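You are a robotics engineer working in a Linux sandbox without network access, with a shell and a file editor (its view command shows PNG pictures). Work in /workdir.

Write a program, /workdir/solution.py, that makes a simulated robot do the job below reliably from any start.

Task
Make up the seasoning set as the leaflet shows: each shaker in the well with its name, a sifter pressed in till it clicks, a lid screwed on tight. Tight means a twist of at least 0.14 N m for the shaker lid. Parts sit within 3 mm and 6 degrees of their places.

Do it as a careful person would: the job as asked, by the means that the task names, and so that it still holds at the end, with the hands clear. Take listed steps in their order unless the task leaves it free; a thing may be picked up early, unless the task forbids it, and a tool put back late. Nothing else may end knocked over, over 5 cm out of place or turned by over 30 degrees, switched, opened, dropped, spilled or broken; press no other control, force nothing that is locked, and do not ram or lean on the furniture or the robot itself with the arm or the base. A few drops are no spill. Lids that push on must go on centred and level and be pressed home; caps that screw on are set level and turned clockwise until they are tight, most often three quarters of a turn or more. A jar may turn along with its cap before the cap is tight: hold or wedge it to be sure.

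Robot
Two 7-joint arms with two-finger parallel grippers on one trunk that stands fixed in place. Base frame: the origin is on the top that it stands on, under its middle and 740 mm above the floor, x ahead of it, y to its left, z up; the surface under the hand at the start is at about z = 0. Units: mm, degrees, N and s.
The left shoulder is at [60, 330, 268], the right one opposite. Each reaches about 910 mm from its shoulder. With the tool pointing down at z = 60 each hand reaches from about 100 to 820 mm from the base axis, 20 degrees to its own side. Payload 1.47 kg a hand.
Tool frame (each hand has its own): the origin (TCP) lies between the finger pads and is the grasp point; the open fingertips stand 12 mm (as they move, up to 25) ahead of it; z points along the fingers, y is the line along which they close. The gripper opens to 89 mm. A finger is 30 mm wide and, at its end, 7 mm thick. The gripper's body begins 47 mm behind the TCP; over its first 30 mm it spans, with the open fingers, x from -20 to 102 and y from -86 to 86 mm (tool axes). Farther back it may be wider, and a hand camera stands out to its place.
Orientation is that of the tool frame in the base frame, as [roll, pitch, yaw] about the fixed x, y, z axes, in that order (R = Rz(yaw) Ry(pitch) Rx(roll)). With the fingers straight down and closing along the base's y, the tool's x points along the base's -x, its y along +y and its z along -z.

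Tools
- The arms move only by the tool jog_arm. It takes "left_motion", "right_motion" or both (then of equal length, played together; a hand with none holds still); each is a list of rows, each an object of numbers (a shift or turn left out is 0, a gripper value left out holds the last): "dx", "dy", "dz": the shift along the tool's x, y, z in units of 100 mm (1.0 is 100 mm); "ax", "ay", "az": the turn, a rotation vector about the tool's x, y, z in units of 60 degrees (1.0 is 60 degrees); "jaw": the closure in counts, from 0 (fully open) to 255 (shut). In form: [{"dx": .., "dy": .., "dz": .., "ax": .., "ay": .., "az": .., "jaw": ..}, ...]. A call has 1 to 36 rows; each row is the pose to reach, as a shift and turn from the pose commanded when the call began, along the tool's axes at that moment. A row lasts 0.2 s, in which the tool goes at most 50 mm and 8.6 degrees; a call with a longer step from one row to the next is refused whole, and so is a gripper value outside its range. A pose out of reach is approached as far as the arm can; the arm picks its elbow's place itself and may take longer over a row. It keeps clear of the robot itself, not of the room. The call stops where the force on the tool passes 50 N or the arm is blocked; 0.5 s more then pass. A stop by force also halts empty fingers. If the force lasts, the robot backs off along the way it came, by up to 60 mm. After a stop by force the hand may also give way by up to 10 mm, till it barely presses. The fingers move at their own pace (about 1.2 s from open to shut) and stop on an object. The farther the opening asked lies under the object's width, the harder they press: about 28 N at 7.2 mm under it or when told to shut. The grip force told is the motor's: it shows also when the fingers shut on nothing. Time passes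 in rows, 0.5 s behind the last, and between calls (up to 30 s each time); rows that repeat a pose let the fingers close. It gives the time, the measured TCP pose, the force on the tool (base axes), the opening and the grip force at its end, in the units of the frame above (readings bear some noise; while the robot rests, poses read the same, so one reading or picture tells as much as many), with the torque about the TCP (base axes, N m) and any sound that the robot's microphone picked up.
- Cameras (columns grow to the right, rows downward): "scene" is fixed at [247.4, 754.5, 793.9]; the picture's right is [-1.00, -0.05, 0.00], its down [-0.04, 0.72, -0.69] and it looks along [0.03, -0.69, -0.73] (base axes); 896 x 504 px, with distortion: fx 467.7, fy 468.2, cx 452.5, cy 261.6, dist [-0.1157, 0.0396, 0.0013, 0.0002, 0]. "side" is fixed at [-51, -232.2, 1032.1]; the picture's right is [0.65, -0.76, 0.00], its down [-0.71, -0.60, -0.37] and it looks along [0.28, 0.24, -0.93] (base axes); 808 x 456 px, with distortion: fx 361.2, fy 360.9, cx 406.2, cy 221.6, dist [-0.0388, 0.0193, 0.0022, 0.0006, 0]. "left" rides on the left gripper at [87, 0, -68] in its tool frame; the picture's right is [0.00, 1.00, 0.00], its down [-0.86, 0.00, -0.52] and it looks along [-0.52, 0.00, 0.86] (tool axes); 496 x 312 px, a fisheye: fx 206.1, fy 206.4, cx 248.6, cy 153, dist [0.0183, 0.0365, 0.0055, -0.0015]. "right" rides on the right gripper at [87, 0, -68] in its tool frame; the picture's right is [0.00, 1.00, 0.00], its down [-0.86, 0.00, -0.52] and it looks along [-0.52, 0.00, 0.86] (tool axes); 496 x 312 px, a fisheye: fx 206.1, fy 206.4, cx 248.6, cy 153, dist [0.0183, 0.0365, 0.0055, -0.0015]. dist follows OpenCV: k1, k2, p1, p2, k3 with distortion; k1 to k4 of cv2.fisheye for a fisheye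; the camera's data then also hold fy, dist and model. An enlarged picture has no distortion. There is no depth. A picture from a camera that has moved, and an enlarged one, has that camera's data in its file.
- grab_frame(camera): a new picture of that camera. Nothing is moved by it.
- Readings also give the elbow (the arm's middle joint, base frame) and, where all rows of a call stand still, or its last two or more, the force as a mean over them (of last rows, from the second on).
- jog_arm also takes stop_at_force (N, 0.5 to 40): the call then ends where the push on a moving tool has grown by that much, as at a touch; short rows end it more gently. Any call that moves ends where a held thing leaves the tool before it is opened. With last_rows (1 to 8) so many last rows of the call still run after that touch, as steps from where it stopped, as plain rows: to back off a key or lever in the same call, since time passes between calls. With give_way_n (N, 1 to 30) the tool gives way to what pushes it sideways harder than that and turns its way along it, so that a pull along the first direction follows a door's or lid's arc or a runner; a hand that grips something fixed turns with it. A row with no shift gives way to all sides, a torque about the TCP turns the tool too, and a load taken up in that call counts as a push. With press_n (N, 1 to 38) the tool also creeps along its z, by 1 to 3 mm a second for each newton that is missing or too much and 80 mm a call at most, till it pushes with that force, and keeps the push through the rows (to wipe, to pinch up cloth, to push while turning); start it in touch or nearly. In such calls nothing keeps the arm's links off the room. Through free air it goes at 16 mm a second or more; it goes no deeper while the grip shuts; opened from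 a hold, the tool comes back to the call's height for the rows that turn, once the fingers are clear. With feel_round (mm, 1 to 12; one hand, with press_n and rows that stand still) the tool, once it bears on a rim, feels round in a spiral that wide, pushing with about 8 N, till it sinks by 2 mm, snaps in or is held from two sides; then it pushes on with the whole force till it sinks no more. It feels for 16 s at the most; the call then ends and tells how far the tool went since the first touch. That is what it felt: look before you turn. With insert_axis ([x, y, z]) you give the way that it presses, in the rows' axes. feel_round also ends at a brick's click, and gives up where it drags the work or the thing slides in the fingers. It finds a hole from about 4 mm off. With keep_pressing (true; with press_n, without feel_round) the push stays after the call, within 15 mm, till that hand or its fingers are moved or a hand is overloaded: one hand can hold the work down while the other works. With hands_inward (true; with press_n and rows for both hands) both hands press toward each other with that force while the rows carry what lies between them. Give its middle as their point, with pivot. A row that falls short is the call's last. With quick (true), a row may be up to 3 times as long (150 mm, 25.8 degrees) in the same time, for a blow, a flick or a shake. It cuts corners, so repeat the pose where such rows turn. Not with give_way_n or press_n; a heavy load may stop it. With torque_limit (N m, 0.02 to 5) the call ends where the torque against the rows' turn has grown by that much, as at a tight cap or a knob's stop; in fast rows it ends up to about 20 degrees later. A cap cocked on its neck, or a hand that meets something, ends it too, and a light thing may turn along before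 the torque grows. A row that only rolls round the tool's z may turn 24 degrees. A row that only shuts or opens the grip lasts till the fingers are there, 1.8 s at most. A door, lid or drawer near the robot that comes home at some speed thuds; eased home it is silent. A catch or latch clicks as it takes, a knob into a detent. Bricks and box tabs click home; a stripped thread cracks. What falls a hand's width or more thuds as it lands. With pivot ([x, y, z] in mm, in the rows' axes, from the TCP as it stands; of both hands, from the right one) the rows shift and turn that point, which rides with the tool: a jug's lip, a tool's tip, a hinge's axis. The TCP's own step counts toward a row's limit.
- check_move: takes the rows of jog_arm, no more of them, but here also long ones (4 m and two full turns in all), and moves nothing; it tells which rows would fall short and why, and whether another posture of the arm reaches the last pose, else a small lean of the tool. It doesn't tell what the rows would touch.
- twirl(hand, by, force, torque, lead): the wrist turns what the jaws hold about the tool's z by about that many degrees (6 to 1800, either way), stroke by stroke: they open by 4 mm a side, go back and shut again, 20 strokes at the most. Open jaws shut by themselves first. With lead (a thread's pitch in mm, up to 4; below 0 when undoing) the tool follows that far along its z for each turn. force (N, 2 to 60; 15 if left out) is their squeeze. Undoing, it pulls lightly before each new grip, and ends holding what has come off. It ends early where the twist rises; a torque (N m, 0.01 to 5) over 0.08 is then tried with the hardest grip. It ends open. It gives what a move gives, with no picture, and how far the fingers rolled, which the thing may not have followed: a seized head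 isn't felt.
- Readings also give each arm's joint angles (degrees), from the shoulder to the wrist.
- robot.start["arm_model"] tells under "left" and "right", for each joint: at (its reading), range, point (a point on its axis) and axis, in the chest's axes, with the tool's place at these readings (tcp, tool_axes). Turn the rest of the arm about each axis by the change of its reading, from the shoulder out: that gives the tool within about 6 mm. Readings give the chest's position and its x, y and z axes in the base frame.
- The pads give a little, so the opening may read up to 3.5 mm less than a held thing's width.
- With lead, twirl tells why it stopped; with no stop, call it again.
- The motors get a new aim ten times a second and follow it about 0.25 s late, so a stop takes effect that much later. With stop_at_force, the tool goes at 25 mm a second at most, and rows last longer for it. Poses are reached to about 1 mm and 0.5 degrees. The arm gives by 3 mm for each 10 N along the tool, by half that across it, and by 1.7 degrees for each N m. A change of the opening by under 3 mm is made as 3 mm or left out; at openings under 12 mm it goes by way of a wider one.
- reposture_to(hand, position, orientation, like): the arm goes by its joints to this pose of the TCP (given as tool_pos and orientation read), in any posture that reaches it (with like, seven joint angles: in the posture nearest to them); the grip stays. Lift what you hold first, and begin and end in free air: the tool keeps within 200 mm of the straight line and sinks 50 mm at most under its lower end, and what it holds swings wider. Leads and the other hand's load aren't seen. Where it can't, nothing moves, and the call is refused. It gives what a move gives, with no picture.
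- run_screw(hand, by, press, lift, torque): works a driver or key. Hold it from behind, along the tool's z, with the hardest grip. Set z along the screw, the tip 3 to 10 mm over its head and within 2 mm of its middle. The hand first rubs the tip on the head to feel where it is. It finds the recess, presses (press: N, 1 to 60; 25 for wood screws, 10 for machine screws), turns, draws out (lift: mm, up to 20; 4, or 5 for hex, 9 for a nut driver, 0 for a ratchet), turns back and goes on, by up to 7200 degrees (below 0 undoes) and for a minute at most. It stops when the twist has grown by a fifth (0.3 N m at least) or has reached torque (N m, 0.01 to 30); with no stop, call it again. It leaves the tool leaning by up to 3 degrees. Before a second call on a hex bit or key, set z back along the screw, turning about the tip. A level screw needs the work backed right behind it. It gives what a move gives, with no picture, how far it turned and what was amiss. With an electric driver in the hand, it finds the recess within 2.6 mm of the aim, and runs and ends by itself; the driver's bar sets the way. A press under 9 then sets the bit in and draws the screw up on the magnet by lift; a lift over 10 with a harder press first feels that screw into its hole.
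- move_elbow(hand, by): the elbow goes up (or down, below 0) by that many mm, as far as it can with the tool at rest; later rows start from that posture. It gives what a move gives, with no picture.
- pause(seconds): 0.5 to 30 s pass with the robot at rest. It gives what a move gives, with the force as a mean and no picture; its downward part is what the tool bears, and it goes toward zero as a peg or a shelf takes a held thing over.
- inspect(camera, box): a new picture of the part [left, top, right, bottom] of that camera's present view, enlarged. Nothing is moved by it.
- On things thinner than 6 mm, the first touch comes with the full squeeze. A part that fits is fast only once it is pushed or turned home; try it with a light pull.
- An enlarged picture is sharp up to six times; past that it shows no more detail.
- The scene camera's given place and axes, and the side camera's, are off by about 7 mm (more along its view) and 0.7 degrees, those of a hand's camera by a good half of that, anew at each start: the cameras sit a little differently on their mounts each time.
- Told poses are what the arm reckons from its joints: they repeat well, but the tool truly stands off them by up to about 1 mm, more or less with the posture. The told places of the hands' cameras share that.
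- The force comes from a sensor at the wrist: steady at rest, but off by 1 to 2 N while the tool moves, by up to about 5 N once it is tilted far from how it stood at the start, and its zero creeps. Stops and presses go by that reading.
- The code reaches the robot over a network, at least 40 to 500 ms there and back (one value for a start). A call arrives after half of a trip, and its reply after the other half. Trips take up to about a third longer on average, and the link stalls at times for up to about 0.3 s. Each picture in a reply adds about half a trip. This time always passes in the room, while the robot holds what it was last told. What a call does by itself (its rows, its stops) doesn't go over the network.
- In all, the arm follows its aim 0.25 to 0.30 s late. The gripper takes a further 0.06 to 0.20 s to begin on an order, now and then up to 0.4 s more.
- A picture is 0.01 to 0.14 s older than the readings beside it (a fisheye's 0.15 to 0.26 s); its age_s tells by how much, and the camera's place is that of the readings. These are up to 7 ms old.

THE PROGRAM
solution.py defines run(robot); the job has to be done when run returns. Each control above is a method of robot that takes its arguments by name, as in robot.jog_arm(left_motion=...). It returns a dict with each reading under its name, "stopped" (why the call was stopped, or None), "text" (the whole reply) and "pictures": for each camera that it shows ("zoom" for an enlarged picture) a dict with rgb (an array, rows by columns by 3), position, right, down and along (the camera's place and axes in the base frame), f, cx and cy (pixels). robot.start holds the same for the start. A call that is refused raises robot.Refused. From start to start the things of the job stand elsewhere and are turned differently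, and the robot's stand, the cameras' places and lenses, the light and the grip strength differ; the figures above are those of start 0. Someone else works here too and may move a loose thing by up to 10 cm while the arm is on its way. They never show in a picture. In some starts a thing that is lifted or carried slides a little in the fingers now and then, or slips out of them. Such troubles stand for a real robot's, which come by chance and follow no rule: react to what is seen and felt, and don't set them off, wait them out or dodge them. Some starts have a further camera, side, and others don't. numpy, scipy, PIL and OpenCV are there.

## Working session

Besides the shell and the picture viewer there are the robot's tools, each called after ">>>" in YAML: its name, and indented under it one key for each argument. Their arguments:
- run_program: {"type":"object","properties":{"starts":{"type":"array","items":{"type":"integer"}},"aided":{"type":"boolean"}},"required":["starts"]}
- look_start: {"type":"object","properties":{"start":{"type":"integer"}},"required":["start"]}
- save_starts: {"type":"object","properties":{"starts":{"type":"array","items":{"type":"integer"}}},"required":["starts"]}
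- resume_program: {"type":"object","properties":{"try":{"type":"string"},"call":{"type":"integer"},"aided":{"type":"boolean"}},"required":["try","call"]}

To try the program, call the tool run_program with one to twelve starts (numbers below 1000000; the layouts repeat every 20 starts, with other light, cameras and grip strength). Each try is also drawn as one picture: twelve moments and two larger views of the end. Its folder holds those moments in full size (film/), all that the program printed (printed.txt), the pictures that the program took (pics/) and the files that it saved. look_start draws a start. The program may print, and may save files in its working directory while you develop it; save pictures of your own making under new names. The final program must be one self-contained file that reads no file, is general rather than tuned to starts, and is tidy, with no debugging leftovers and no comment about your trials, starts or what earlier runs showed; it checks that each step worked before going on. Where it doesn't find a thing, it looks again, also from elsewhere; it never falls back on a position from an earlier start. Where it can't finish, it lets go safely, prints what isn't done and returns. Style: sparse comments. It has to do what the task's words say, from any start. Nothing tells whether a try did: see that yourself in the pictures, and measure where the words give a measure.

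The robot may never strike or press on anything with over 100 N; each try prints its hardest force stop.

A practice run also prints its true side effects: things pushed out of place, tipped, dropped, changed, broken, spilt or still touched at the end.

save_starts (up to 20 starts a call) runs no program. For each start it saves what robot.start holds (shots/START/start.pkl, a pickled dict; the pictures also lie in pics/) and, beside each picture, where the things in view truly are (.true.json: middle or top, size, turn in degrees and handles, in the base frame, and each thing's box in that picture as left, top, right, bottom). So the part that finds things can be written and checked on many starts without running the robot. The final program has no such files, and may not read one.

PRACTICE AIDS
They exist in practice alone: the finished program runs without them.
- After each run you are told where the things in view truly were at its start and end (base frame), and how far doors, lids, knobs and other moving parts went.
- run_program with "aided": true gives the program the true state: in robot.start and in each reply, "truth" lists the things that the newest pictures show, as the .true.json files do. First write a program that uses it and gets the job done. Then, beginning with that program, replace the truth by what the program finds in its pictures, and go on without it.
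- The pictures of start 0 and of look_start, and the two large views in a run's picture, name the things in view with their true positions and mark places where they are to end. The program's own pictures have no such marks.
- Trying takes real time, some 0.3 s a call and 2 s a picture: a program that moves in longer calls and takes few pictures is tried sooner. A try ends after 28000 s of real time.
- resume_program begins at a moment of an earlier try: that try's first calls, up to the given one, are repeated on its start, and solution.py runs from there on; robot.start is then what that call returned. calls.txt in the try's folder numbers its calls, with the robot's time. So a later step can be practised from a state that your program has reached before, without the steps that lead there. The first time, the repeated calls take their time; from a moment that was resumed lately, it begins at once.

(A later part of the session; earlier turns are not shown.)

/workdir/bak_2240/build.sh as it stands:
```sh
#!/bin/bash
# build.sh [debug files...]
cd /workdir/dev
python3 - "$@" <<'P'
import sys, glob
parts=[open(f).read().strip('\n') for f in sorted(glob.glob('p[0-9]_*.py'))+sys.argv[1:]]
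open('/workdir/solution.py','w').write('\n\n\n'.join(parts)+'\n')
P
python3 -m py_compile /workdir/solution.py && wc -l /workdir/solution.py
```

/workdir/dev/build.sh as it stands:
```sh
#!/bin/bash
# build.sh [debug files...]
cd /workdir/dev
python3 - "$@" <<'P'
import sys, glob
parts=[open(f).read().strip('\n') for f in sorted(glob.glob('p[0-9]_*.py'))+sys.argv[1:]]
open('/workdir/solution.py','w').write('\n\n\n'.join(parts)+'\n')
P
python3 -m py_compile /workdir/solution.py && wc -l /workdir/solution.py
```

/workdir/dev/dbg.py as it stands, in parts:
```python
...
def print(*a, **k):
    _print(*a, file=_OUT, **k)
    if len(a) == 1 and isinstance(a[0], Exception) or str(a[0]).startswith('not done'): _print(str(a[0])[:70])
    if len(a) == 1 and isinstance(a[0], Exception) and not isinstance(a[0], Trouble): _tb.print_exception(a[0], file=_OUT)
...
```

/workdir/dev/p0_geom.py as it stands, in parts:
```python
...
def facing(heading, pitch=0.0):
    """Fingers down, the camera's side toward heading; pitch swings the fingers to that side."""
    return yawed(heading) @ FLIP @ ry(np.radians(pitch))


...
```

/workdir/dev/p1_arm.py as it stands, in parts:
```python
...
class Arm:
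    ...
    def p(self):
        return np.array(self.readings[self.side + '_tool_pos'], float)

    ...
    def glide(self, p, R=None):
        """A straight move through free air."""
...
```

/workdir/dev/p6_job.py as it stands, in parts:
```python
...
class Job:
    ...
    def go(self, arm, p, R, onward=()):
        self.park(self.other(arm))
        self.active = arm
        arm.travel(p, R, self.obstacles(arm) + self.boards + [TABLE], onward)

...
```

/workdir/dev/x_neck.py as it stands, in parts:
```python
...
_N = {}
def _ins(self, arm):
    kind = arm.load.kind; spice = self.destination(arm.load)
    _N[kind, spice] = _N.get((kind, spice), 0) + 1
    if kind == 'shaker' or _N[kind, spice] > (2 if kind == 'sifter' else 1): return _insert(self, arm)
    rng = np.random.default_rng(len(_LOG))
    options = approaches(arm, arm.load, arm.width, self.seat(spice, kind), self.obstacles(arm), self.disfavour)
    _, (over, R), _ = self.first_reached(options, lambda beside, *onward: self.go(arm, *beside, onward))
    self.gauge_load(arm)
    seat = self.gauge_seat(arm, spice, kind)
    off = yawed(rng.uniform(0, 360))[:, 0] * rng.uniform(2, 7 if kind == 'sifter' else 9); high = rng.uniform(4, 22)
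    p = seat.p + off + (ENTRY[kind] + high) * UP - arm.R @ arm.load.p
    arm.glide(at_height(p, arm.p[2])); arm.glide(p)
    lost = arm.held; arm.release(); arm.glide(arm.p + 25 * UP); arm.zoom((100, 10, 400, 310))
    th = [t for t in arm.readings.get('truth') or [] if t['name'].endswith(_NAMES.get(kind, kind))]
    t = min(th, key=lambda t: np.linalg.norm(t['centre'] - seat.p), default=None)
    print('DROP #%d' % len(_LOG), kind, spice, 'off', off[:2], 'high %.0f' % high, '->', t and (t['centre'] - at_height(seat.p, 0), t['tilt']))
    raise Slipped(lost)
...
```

```bash
cd /workdir/dev; sed -e "s/(2 if kind == 'sifter' else 1)/(1 if kind == 'sifter' or spice in ('paprika', 'basil') else 0)/" -e "s/^    p = seat.p + off/    if kind == 'lid': off = self.block.R[:, 0] * rng.choice([-1, 1]) * 8; high = 19\n    else: off = unit(off) * rng.uniform(2.5, 5); high = rng.uniform(6, 12)\n    p = seat.p + off/" x_neck.py > x_gap.py; cat >> x_gap.py <<'E'
_adv0 = Job.advance
def _adv1(job, kind):
    if kind == 'sifter' and not _N.get('corner') and job.block.p[0] > 280:
        _N['corner'] = 1; R = facing(0, 65)
        job.go(job.right, (200, 62, 125), facing(165))
        job.go(job.right, (150.4, 150, 74.1), R); job.right.glide(np.array([92.6, 150.1, 55.6])); print('CORNERED', job.right.joints)
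    return _adv0(job, kind)
Job.advance = _adv1
_LIMIT = 2400
_seen = {}
_print0 = _print
def _print(*a, **k):
    if 'file' in k: return _print0(*a, **k)
    _seen[a[0]] = _seen.get(a[0], 0) + 1
    if _seen[a[0]] < 2: _print0(*a, **k)
E
./build.sh dbg.py x_gap.py
```

```text
1906 /workdir/solution.py
```

>>> run_program:
  starts: [431,436,422,429,430,421]
  aided: true

```text
start 431: the program ran to its end; ended at 2946 s after 2005 calls; force stops 0; side effects: none; picture: runs/038_start431/film.png
truly, at the start (base frame, mm): seasoning block middle [299.0, 97.0, 15.0], turned -91.0 degrees; garlic shaker middle [355.0, 450.0, 46.0], turned -151.0 degrees; paprika shaker middle [247.0, 532.0, 21.0], turned -154.0 degrees; basil shaker middle [398.0, 314.0, 46.0], turned 62.0 degrees; pepper shaker middle [294.0, 305.0, 46.0], turned 41.0 degrees; sifter middle [253.0, -143.0, 16.0], turned 90.0 degrees; sifter middle [248.0, -254.0, 16.0], turned 86.0 degrees; sifter middle [325.0, -143.0, 16.0], turned 90.0 degrees; sifter middle [325.0, -215.0, 16.0], turned 90.0 degrees; shaker lid middle [183.0, -321.0, 10.0], turned -171.0 degrees; shaker lid middle [274.0, -336.0, 16.0], turned 117.0 degrees; shaker lid middle [383.0, -139.0, 20.0], turned -33.0 degrees; shaker lid middle [398.0, -334.0, 17.0], turned -154.0 degrees; seasoning set leaflet middle [567.0, 153.0, 133.0], turned -89.0 degrees; lid board middle [325.0, -215.0, 5.0], turned -90.0 degrees; shaker board middle [320.0, 380.0, 5.0], turned -90.0 degrees
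truly, at the end (base frame, mm): seasoning block middle [299.0, 97.0, 15.0], turned -91.0 degrees; garlic shaker middle [313.0, 210.0, 46.0], turned 0.0 degrees; paprika shaker middle [312.0, 134.0, 46.0], turned 0.0 degrees; basil shaker middle [310.0, 59.0, 46.0], turned 179.0 degrees; pepper shaker middle [309.0, -16.0, 46.0], turned 179.0 degrees; sifter middle [313.0, 210.0, 81.0], turned 165.0 degrees; sifter middle [309.0, -16.0, 81.0], turned 74.0 degrees; sifter middle [312.0, 134.0, 81.0], turned -136.0 degrees; sifter middle [310.0, 59.0, 81.0], turned -30.0 degrees; shaker lid middle [310.0, 59.0, 80.0], turned -74.0 degrees; shaker lid middle [312.0, 134.0, 80.0], turned 12.0 degrees; shaker lid middle [313.0, 210.0, 80.0], turned -126.0 degrees; shaker lid middle [281.0, 95.0, 50.0], turned 3.0 degrees; lid board middle [325.0, -215.0, 5.0], turned -90.0 degrees; shaker board middle [320.0, 380.0, 5.0], turned -90.0 degrees; basil plant middle [625.0, -511.0, 125.0], turned -90.0 degrees
the right arm finds no way to [150. 150.  74.]
the sifter has slipped out of the fingers
the sifter did not go in
the lid is not where it was thought to be
the lid has slipped out of the fingers
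the lid has been moved
the sifter is not where it was thought to be
not done: the pepper lid

start 436: the program ran to its end; ended at 2370 s after 1409 calls; force stops 0; side effects: none; picture: runs/038_start436/film.png
truly, at the start (base frame, mm): seasoning block middle [314.0, 195.0, 15.0], turned -88.0 degrees; garlic shaker middle [410.0, 399.0, 46.0], turned -35.0 degrees; paprika shaker middle [254.0, 547.0, 46.0], turned -57.0 degrees; basil shaker middle [339.0, 449.0, 46.0], turned -114.0 degrees; pepper shaker middle [274.0, 434.0, 46.0], turned -94.0 degrees; sifter middle [253.0, -43.0, 16.0], turned 90.0 degrees; sifter middle [253.0, -115.0, 16.0], turned 90.0 degrees; sifter middle [391.0, -172.0, 16.0], turned -173.0 degrees; sifter middle [325.0, -115.0, 16.0], turned 90.0 degrees; shaker lid middle [205.0, -194.0, 17.0], turned -177.0 degrees; shaker lid middle [281.0, -171.0, 20.0], turned 14.0 degrees; shaker lid middle [390.0, -16.0, 20.0], turned 24.0 degrees; shaker lid middle [322.0, -31.0, 20.0], turned 87.0 degrees; lid board middle [325.0, -115.0, 5.0], turned -90.0 degrees; seasoning set leaflet middle [574.0, 272.0, 133.0], turned -90.0 degrees; shaker board middle [320.0, 480.0, 5.0], turned -90.0 degrees
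truly, at the end (base frame, mm): seasoning block middle [314.0, 195.0, 15.0], turned -88.0 degrees; garlic shaker middle [322.0, 307.0, 46.0], turned -178.0 degrees; paprika shaker middle [324.0, 232.0, 46.0], turned 93.0 degrees; basil shaker middle [327.0, 158.0, 46.0], turned 92.0 degrees; pepper shaker middle [330.0, 83.0, 46.0], turned -87.0 degrees; sifter middle [327.0, 158.0, 81.0], turned -177.0 degrees; sifter middle [324.0, 232.0, 81.0], turned -11.0 degrees; sifter middle [330.0, 83.0, 81.0], turned -56.0 degrees; sifter middle [322.0, 307.0, 82.0], turned -163.0 degrees; shaker lid middle [327.0, 158.0, 80.0], turned -159.0 degrees; shaker lid middle [330.0, 83.0, 80.0], turned -166.0 degrees; shaker lid middle [310.0, 192.0, 51.0], turned 6.0 degrees; shaker lid middle [324.0, 232.0, 80.0], turned 58.0 degrees; shaker board middle [320.0, 480.0, 5.0], turned -90.0 degrees; basil plant middle [625.0, -411.0, 125.0], turned -90.0 degrees; lid board middle [325.0, -115.0, 5.0], turned -90.0 degrees
the basil did not go in
the right arm finds no way to [150. 150.  74.]
the sifter has slipped out of the fingers
there is no pose for it
the place for the garlic sifter was not where it had been
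the lid has slipped out of the fingers
the lid is not where it was thought to be
not done: the garlic sifter
not done: the garlic lid

start 422: the program ran to its end; ended at 3262 s after 1657 calls; force stops 0; side effects: none; picture: runs/038_start422/film.png
truly, at the start (base frame, mm): seasoning block middle [309.0, 91.0, 15.0], turned -92.0 degrees; garlic shaker middle [374.0, 415.0, 46.0], turned -160.0 degrees; paprika shaker middle [312.0, 413.0, 46.0], turned 12.0 degrees; basil shaker middle [394.0, 328.0, 46.0], turned 31.0 degrees; pepper shaker middle [296.0, 346.0, 46.0], turned -156.0 degrees; sifter middle [180.0, -50.0, 6.0], turned -84.0 degrees; sifter middle [253.0, -215.0, 16.0], turned 90.0 degrees; sifter middle [389.0, -200.0, 16.0], turned -33.0 degrees; sifter middle [317.0, -252.0, 16.0], turned 105.0 degrees; shaker lid middle [238.0, -273.0, 20.0], turned 154.0 degrees; shaker lid middle [321.0, -318.0, 20.0], turned -105.0 degrees; shaker lid middle [398.0, -108.0, 20.0], turned -128.0 degrees; shaker lid middle [406.0, -299.0, 20.0], turned 167.0 degrees; seasoning set leaflet middle [581.0, 173.0, 133.0], turned -79.0 degrees; lid board middle [325.0, -215.0, 5.0], turned -90.0 degrees; shaker board middle [303.0, 376.0, 5.0], turned -82.0 degrees
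truly, at the end (base frame, mm): seasoning block middle [310.0, 91.0, 15.0], turned -92.0 degrees; garlic shaker middle [326.0, 203.0, 46.0], turned 179.0 degrees; paprika shaker middle [323.0, 128.0, 46.0], turned -92.0 degrees; basil shaker middle [320.0, 53.0, 46.0], turned 89.0 degrees; pepper shaker middle [317.0, -21.0, 46.0], turned -1.0 degrees; sifter middle [326.0, 203.0, 81.0], turned 58.0 degrees; sifter middle [317.0, -21.0, 81.0], turned 44.0 degrees; sifter middle [323.0, 129.0, 82.0], turned 158.0 degrees; sifter middle [320.0, 53.0, 81.0], turned -16.0 degrees; shaker lid middle [317.0, -21.0, 80.0], turned 3.0 degrees; shaker lid middle [311.0, 90.0, 51.0], turned -1.0 degrees; shaker lid middle [326.0, 203.0, 80.0], turned 77.0 degrees; shaker lid middle [320.0, 53.0, 80.0], turned 93.0 degrees; lid board middle [325.0, -215.0, 5.0], turned -90.0 degrees; shaker board middle [303.0, 376.0, 5.0], turned -82.0 degrees; basil plant middle [625.0, -511.0, 125.0], turned -90.0 degrees
the paprika did not go in
the right arm finds no way to [150. 150.  74.]
the sifter has slipped out of the fingers
there is no pose for it
the place for the paprika sifter was not where it had been
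the lid is not where it was thought to be
the sifter did not go in
the lid has slipped out of the fingers
not done: the paprika sifter
not done: the paprika lid

start 429: the program ran to its end; ended at 2272 s after 1487 calls; force stops 0; side effects: none; picture: runs/038_start429/film.png
truly, at the start (base frame, mm): seasoning block middle [264.0, 136.0, 15.0], turned -91.0 degrees; garlic shaker middle [344.0, 507.0, 46.0], turned -115.0 degrees; paprika shaker middle [208.0, 462.0, 46.0], turned 156.0 degrees; basil shaker middle [339.0, 370.0, 46.0], turned -124.0 degrees; pepper shaker middle [248.0, 360.0, 46.0], turned 162.0 degrees; sifter middle [203.0, -93.0, 16.0], turned 90.0 degrees; sifter middle [214.0, -202.0, 16.0], turned -141.0 degrees; sifter middle [336.0, -227.0, 16.0], turned -82.0 degrees; sifter middle [359.0, -152.0, 16.0], turned 94.0 degrees; shaker lid middle [161.0, -273.0, 15.0], turned -130.0 degrees; shaker lid middle [248.0, -273.0, 20.0], turned 69.0 degrees; shaker lid middle [342.0, -70.0, 20.0], turned -46.0 degrees; shaker lid middle [346.0, -285.0, 17.0], turned 91.0 degrees; seasoning set leaflet middle [510.0, 203.0, 133.0], turned -85.0 degrees; lid board middle [275.0, -165.0, 5.0], turned -90.0 degrees
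truly, at the end (base frame, mm): seasoning block middle [264.0, 136.0, 15.0], turned -91.0 degrees; garlic shaker middle [278.0, 248.0, 46.0], turned -91.0 degrees; paprika shaker middle [277.0, 173.0, 46.0], turned -90.0 degrees; basil shaker middle [275.0, 98.0, 46.0], turned -1.0 degrees; pepper shaker middle [273.0, 23.0, 46.0], turned -91.0 degrees; sifter middle [278.0, 248.0, 81.0], turned 104.0 degrees; sifter middle [273.0, 23.0, 82.0], turned 146.0 degrees; sifter middle [275.0, 98.0, 81.0], turned -1.0 degrees; sifter middle [277.0, 173.0, 81.0], turned -150.0 degrees; shaker lid middle [236.0, 200.0, 40.0], turned 142.0 degrees; shaker lid middle [277.0, 173.0, 80.0], turned -104.0 degrees; shaker lid middle [278.0, 248.0, 80.0], turned 153.0 degrees; shaker lid middle [275.0, 98.0, 80.0], turned 103.0 degrees; basil plant middle [575.0, -461.0, 125.0], turned -90.0 degrees; shaker board middle [267.0, 437.0, 5.0], turned -89.0 degrees; lid board middle [275.0, -165.0, 5.0], turned -90.0 degrees
the sifter has slipped out of the fingers
there is no pose for it
the lid has slipped out of the fingers
the lid is not where it was thought to be
not done: the pepper sifter
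not done: the pepper lid

start 430: the program ran to its end; ended at 2278 s after 1450 calls; force stops 0; side effects: none; picture: runs/038_start430/film.png
truly, at the start (base frame, mm): seasoning block middle [299.0, 193.0, 15.0], turned -85.0 degrees; garlic shaker middle [337.0, 568.0, 46.0], turned -1.0 degrees; paprika shaker middle [274.0, 473.0, 46.0], turned 14.0 degrees; basil shaker middle [391.0, 391.0, 46.0], turned -75.0 degrees; pepper shaker middle [348.0, 502.0, 46.0], turned -68.0 degrees; sifter middle [253.0, -43.0, 16.0], turned 90.0 degrees; sifter middle [253.0, -218.0, 16.0], turned -115.0 degrees; sifter middle [311.0, -50.0, 16.0], turned 155.0 degrees; sifter middle [328.0, -166.0, 16.0], turned 37.0 degrees; shaker lid middle [181.0, -221.0, 10.0], turned -76.0 degrees; shaker lid middle [400.0, -112.0, 20.0], turned 156.0 degrees; shaker lid middle [390.0, -7.0, 20.0], turned 176.0 degrees; shaker lid middle [386.0, -230.0, 19.0], turned -91.0 degrees; seasoning set leaflet middle [571.0, 238.0, 133.0], turned -83.0 degrees; lid board middle [325.0, -115.0, 5.0], turned -90.0 degrees; basil plant middle [625.0, -411.0, 125.0], turned -90.0 degrees
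truly, at the end (base frame, mm): seasoning block middle [299.0, 193.0, 15.0], turned -85.0 degrees; garlic shaker middle [300.0, 306.0, 46.0], turned 97.0 degrees; paprika shaker middle [308.0, 232.0, 46.0], turned 5.0 degrees; basil shaker middle [314.0, 157.0, 46.0], turned -174.0 degrees; pepper shaker middle [322.0, 82.0, 46.0], turned -85.0 degrees; sifter middle [300.0, 306.0, 81.0], turned 111.0 degrees; sifter middle [322.0, 82.0, 82.0], turned -144.0 degrees; sifter middle [308.0, 232.0, 81.0], turned -70.0 degrees; sifter middle [314.0, 157.0, 81.0], turned 21.0 degrees; shaker lid middle [308.0, 232.0, 80.0], turned -121.0 degrees; shaker lid middle [314.0, 157.0, 80.0], turned 75.0 degrees; shaker lid middle [300.0, 306.0, 80.0], turned 49.0 degrees; shaker lid middle [323.0, 121.0, 51.0], turned -173.0 degrees; shaker board middle [320.0, 480.0, 5.0], turned -90.0 degrees; basil plant middle [625.0, -411.0, 125.0], turned -90.0 degrees; lid board middle [325.0, -115.0, 5.0], turned -90.0 degrees
the paprika did not go in
the right arm finds no way to [150. 150.  74.]
the sifter has slipped out of the fingers
the sifter is not where it was thought to be
the lid is not where it was thought to be
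there is no pose for it
the lid has slipped out of the fingers
not done: the pepper sifter
not done: the pepper lid

start 421: the program ran to its end; ended at 3544 s after 2121 calls; force stops 0; side effects: none; picture: runs/038_start421/film.png
truly, at the start (base frame, mm): seasoning block middle [261.0, 155.0, 15.0], turned -97.0 degrees; garlic shaker middle [341.0, 502.0, 46.0], turned -113.0 degrees; paprika shaker middle [276.0, 481.0, 46.0], turned 95.0 degrees; basil shaker middle [397.0, 396.0, 21.0], turned -76.0 degrees; pepper shaker middle [277.0, 359.0, 46.0], turned 16.0 degrees; sifter middle [203.0, -93.0, 16.0], turned 90.0 degrees; sifter middle [42.0, -217.0, 6.0], turned -22.0 degrees; sifter middle [299.0, -104.0, 16.0], turned 85.0 degrees; sifter middle [275.0, -165.0, 16.0], turned 90.0 degrees; shaker lid middle [207.0, -261.0, 20.0], turned -29.0 degrees; shaker lid middle [304.0, -264.0, 20.0], turned -179.0 degrees; shaker lid middle [377.0, -55.0, 16.0], turned 34.0 degrees; shaker lid middle [372.0, -192.0, 20.0], turned 44.0 degrees; seasoning set leaflet middle [527.0, 160.0, 133.0], turned -90.0 degrees; lid board middle [275.0, -165.0, 5.0], turned -90.0 degrees; shaker board middle [256.0, 433.0, 5.0], turned -87.0 degrees
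truly, at the end (base frame, mm): seasoning block middle [262.0, 154.0, 15.0], turned -97.0 degrees; garlic shaker middle [288.0, 265.0, 46.0], turned -99.0 degrees; paprika shaker middle [245.0, -121.0, 46.0], turned 135.0 degrees; basil shaker middle [269.0, 115.0, 46.0], turned -97.0 degrees; pepper shaker middle [260.0, 41.0, 46.0], turned -7.0 degrees; sifter middle [245.0, -121.0, 81.0], turned 134.0 degrees; sifter middle [260.0, 41.0, 81.0], turned -128.0 degrees; sifter middle [288.0, 265.0, 81.0], turned 21.0 degrees; sifter middle [269.0, 115.0, 81.0], turned 65.0 degrees; shaker lid middle [366.0, 13.0, 10.0], turned -44.0 degrees; shaker lid middle [271.0, 135.0, 84.0], turned -127.0 degrees; shaker lid middle [288.0, 265.0, 80.0], turned -17.0 degrees; shaker lid middle [282.0, 157.0, 50.0], turned -5.0 degrees; basil plant middle [575.0, -461.0, 125.0], turned -90.0 degrees; shaker board middle [256.0, 433.0, 5.0], turned -87.0 degrees; lid board middle [275.0, -165.0, 5.0], turned -90.0 degrees
the sifter has slipped out of the fingers
the sifter is not where it was thought to be
the lid is not where it was thought to be
the fingers did not get round the sifter
there is no pose for it
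the place for the paprika sifter was not where it had been
the place for the basil sifter was not where it had been
the lid has slipped out of the fingers
the lid has been moved
the place for the paprika lid was not where it had been
the lid did not go in
not done: the paprika lid
not done: the basil lid
not done: the pepper lid
```

```bash
cd /workdir/dev && ls && cat build.sh && wc -l p*.py && diff -u ../bak_0700/p6_job.py p6_job.py; diff -u ../bak_0700/p1_arm.py p1_arm.py; diff -u ../bak_0700/p4_find.py p4_find.py; diff -u ../bak_0700/p5_plan.py p5_plan.py
```

```text
a.txt
b.txt
base.py
build.sh
cal.pkl
calls.py
capdata.py
caps.pkl
collect.py
data.py
dbg.py
drops.py
dry.py
e1.py
e_reach.py
ed.py
exp.py
faces.pkl
fake.py
gaps.pkl
kin.py
labels.pkl
lg.py
lib.py
mk_gaps.py
mk_resume.py
mont.py
necks.pkl
offjob.py
p0_geom.py
p1_arm.py
p2_view.py
p3_fit.py
p4_find.bak
p4_find.py
p5_plan.py
p6_job.py
pm.py
self.pkl
shakers.pkl
show.py
sm.py
stray.py
t1.py
t2.py
t_0.py
t_11.py
t_19.py
t_202.py
t_203.py
t_206.py
t_207.py
t_335.py
t_411.py
t_a.py
t_blk.py
t_blk2.py
t_c2.py
t_c3.py
t_c4.py
t_c5.py
t_cal.py
t_caps.py
t_ck.py
t_ck2.py
t_ck3.py
t_ck4.py
t_ck5.py
t_ck6.py
t_drop.py
t_fb.py
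t_find.py
t_fl.py
t_flip.py
t_fol.py
t_gap.py
t_gap2.py
t_held.py
t_ins.py
t_jumps.py
t_lab.py
t_lab2.py
t_lab3.py
t_lab4.py
t_lab5.py
t_lab6.py
t_lab7.py
t_lay.py
t_lid.py
t_live.py
t_live2.py
t_loads.py
t_map.py
t_mc.py
t_prof.py
t_read.py
t_reg.py
t_reg2.py
t_seat.py
t_self.py
t_self2.py
t_self3.py
t_sh.py
t_sh2.py
t_sm.py
t_sm2.py
t_v.py
t_wells.py
t_wells2.py
x_cock.py
x_collect.py
x_drop.py
x_gap.py
x_head.py
x_lid.py
x_neck.py
x_release.py
x_state.py
x_stress.py
#!/bin/bash
# build.sh [debug files...]
cd /workdir/dev
python3 - "$@" <<'P'
import sys, glob
parts=[open(f).read().strip('\n') for f in sorted(glob.glob('p[0-9]_*.py'))+sys.argv[1:]]
open('/workdir/solution.py','w').write('\n\n\n'.join(parts)+'\n')
P
python3 -m py_compile /workdir/solution.py && wc -l /workdir/solution.py
  200 p0_geom.py
  303 p1_arm.py
   60 p2_view.py
  213 p3_fit.py
  279 p4_find.py
  191 p5_plan.py
  530 p6_job.py
   10 pm.py
 1786 total
--- ../bak_0700/p6_job.py	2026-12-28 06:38:13.149769267 +0000
+++ p6_job.py	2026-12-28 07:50:30.443262532 +0000
@@ -73,9 +73,12 @@
     # ---- moving and looking
 
     def park(self, arm):
-        place, heading = REST[arm.side]
-        if np.linalg.norm(arm.p - place) > 10:
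-            arm.travel(place, facing(heading), self.obstacles(arm) + self.boards + [TABLE], square=True)
+        (place, heading), obstacles = REST[arm.side], self.obstacles(arm) + self.boards + [TABLE]
+        while np.linalg.norm(arm.p - place) > 10:
+            try:
+                return arm.travel(place, facing(heading), obstacles, square=True)
+            except Cornered:
+                arm.retrace(obstacles)
 
     def go(self, arm, p, R, onward=()):
         self.park(self.other(arm))
@@ -94,6 +97,7 @@
                 raise
             except Trouble as trouble:
                 reason = trouble
+        self.park(self.active)
         raise Trouble(reason)
 
     def look(self, arm, target, distance, margin, wish):
@@ -189,6 +193,8 @@
         else:
             views = self.sweep(self.left) + self.sweep(self.right)
             self.doubts = self.detect(kind, views, AREAS['all'], 30)[:4] + [self.on_seat(spice, kind) for spice in self.waiting(kind)]
+        if kind == 'lid':
+            self.doubts += [t for t in self.between_shakers() if self.swept or np.linalg.norm((t.p - around)[:2]) < 70]
 
     def examine(self, arm, part):
         """Finds a part's pose exactly, and reads a shaker's name."""
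@@ -245,7 +251,8 @@
         return {arm: costs[arm] - min(costs.values()) for arm in self.arms}
 
     def grasps(self, thing, onward, limit=np.inf):
-        return grasps(thing, {arm: self.obstacles(arm, thing) for arm in self.arms}, self.boards + [TABLE], onward,
+        necks = [post(*t.p[:2], NECK_WIDTH / 2, 0, NECK_TOP) for t in self.placed() if t.kind == 'shaker' != thing.kind]
+        return grasps(thing, {arm: self.obstacles(arm, thing) for arm in self.arms}, self.boards + necks + [TABLE], onward,
                       lambda arm, p, R: 1.5 * (arm is not self.active) + self.disfavour(p, R), limit)
 
     def fetch(self, kind, part, arm=None):
@@ -405,6 +412,12 @@
         seat = self.seat(spice, kind)
         return Thing(kind, seat.p + UP * PROUD[kind] / 2, seat.R, name='seat')
 
+    def between_shakers(self):
+        """Lids as they would stand on edge on the block."""
+        height = self.block.half[2] + SIZE['lid'][0] / 2
+        return [Thing('lid', self.block.place([x, WELL_Y, height]), self.block.R @ rv([0, 90, 0]))
+                for x in np.add(WELL_X[1:], WELL_X[:-1]) / 2]
+
     def done(self, spice, kind):
         self.stacks[spice].append(kind)
         self.snags[spice].clear()
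--- ../bak_0700/p1_arm.py	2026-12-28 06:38:13.149197876 +0000
+++ p1_arm.py	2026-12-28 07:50:30.434287059 +0000
@@ -118,6 +118,7 @@
         self.load = None  # the held thing, in the tool's frame
         self.gripped = 0.0  # the opening at which it was taken
         self.faults = 0  # tries that have failed with this grip
+        self.trail = []  # the poses and postures by which it has come
         self.heard = ''
 
     @property
@@ -262,14 +263,26 @@
             if any(way[0] < height / 30 + 2.5 for way in ways):
                 break
         if not ways:
-            raise Trouble(f'the {self.side} arm finds no way to {p.round()}')
-        for (point, frame), q in zip(*min(ways, key=lambda way: way[0])[1:]):
-            angles = Rotation.from_matrix(frame).as_euler('xyz', degrees=True)
-            reply = self.call('reposture_to', hand=self.side, position=point.tolist(),
-                              orientation=angles.tolist(), like=q.tolist())
-            if reply['stopped']:
-                self.rest()
-                raise Trouble(reply['stopped'])
+            raise Cornered(f'the {self.side} arm finds no way to {p.round()}')
+        self.trail.append((self.p, self.R, self.joints))
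+        for pose, q in zip(*min(ways, key=lambda way: way[0])[1:]):
+            self.swing(*pose, q)
+            self.trail.append((*pose, q))
+        self.rest()
+
+    def swing(self, p, R, q):
+        angles = Rotation.from_matrix(R).as_euler('xyz', degrees=True)
+        stopped = self.call('reposture_to', hand=self.side, position=p.tolist(), orientation=angles.tolist(), like=q.tolist())['stopped']
+        if stopped:
+            self.rest()
+            raise Trouble(stopped)
+
+    def retrace(self, obstacles):
+        """Goes one step back along the way it came."""
+        p, R, q = self.trail.pop()
+        if gap(self.shape() @ R.T + p, obstacles) < 3 or not self.clears([(p, R)], obstacles):
+            raise Trouble(f'the {self.side} arm cannot go back')
+        self.swing(p, R, q)
         self.rest()
 
     def picture(self, points):
--- ../bak_0700/p4_find.py	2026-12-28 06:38:13.149587074 +0000
+++ p4_find.py	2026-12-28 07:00:45.903209296 +0000
@@ -63,8 +63,10 @@
 
 def liveliest(views, places, share):
     """The places around which the pictures look least like plain wood."""
-    ball = 20 * unit(lattice((-1, -1, -1), (1, 1, 1), 1)) + np.c_[places, np.full(len(places), 40)][:, None]
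-    spread = np.array([sample(view.tinted, view.project(ball), 2 * view.scale(ball.mean((0, 1))))[..., 1].std(1) for view in views])
+    ball = 24 * unit(lattice((-1, -1, -1), (1, 1, 1), 1)) + np.c_[places, np.full(len(places), 35)][:, None]
+    grey = np.array([sample(view.tinted, view.project(ball), 2 * view.scale(ball.mean((0, 1))))[..., 1] for view in views])
+    wood = np.median([np.median(view.tinted[3][..., 1]) for view in views])
+    spread = np.sqrt(grey.var(2) + 0.15 * (grey.mean(2) - wood) ** 2)
     mean = np.nansum(spread, 0) / (np.isfinite(spread).sum(0) + 0.3)
     return places[mean >= np.quantile(mean, 1 - share)]
 
```

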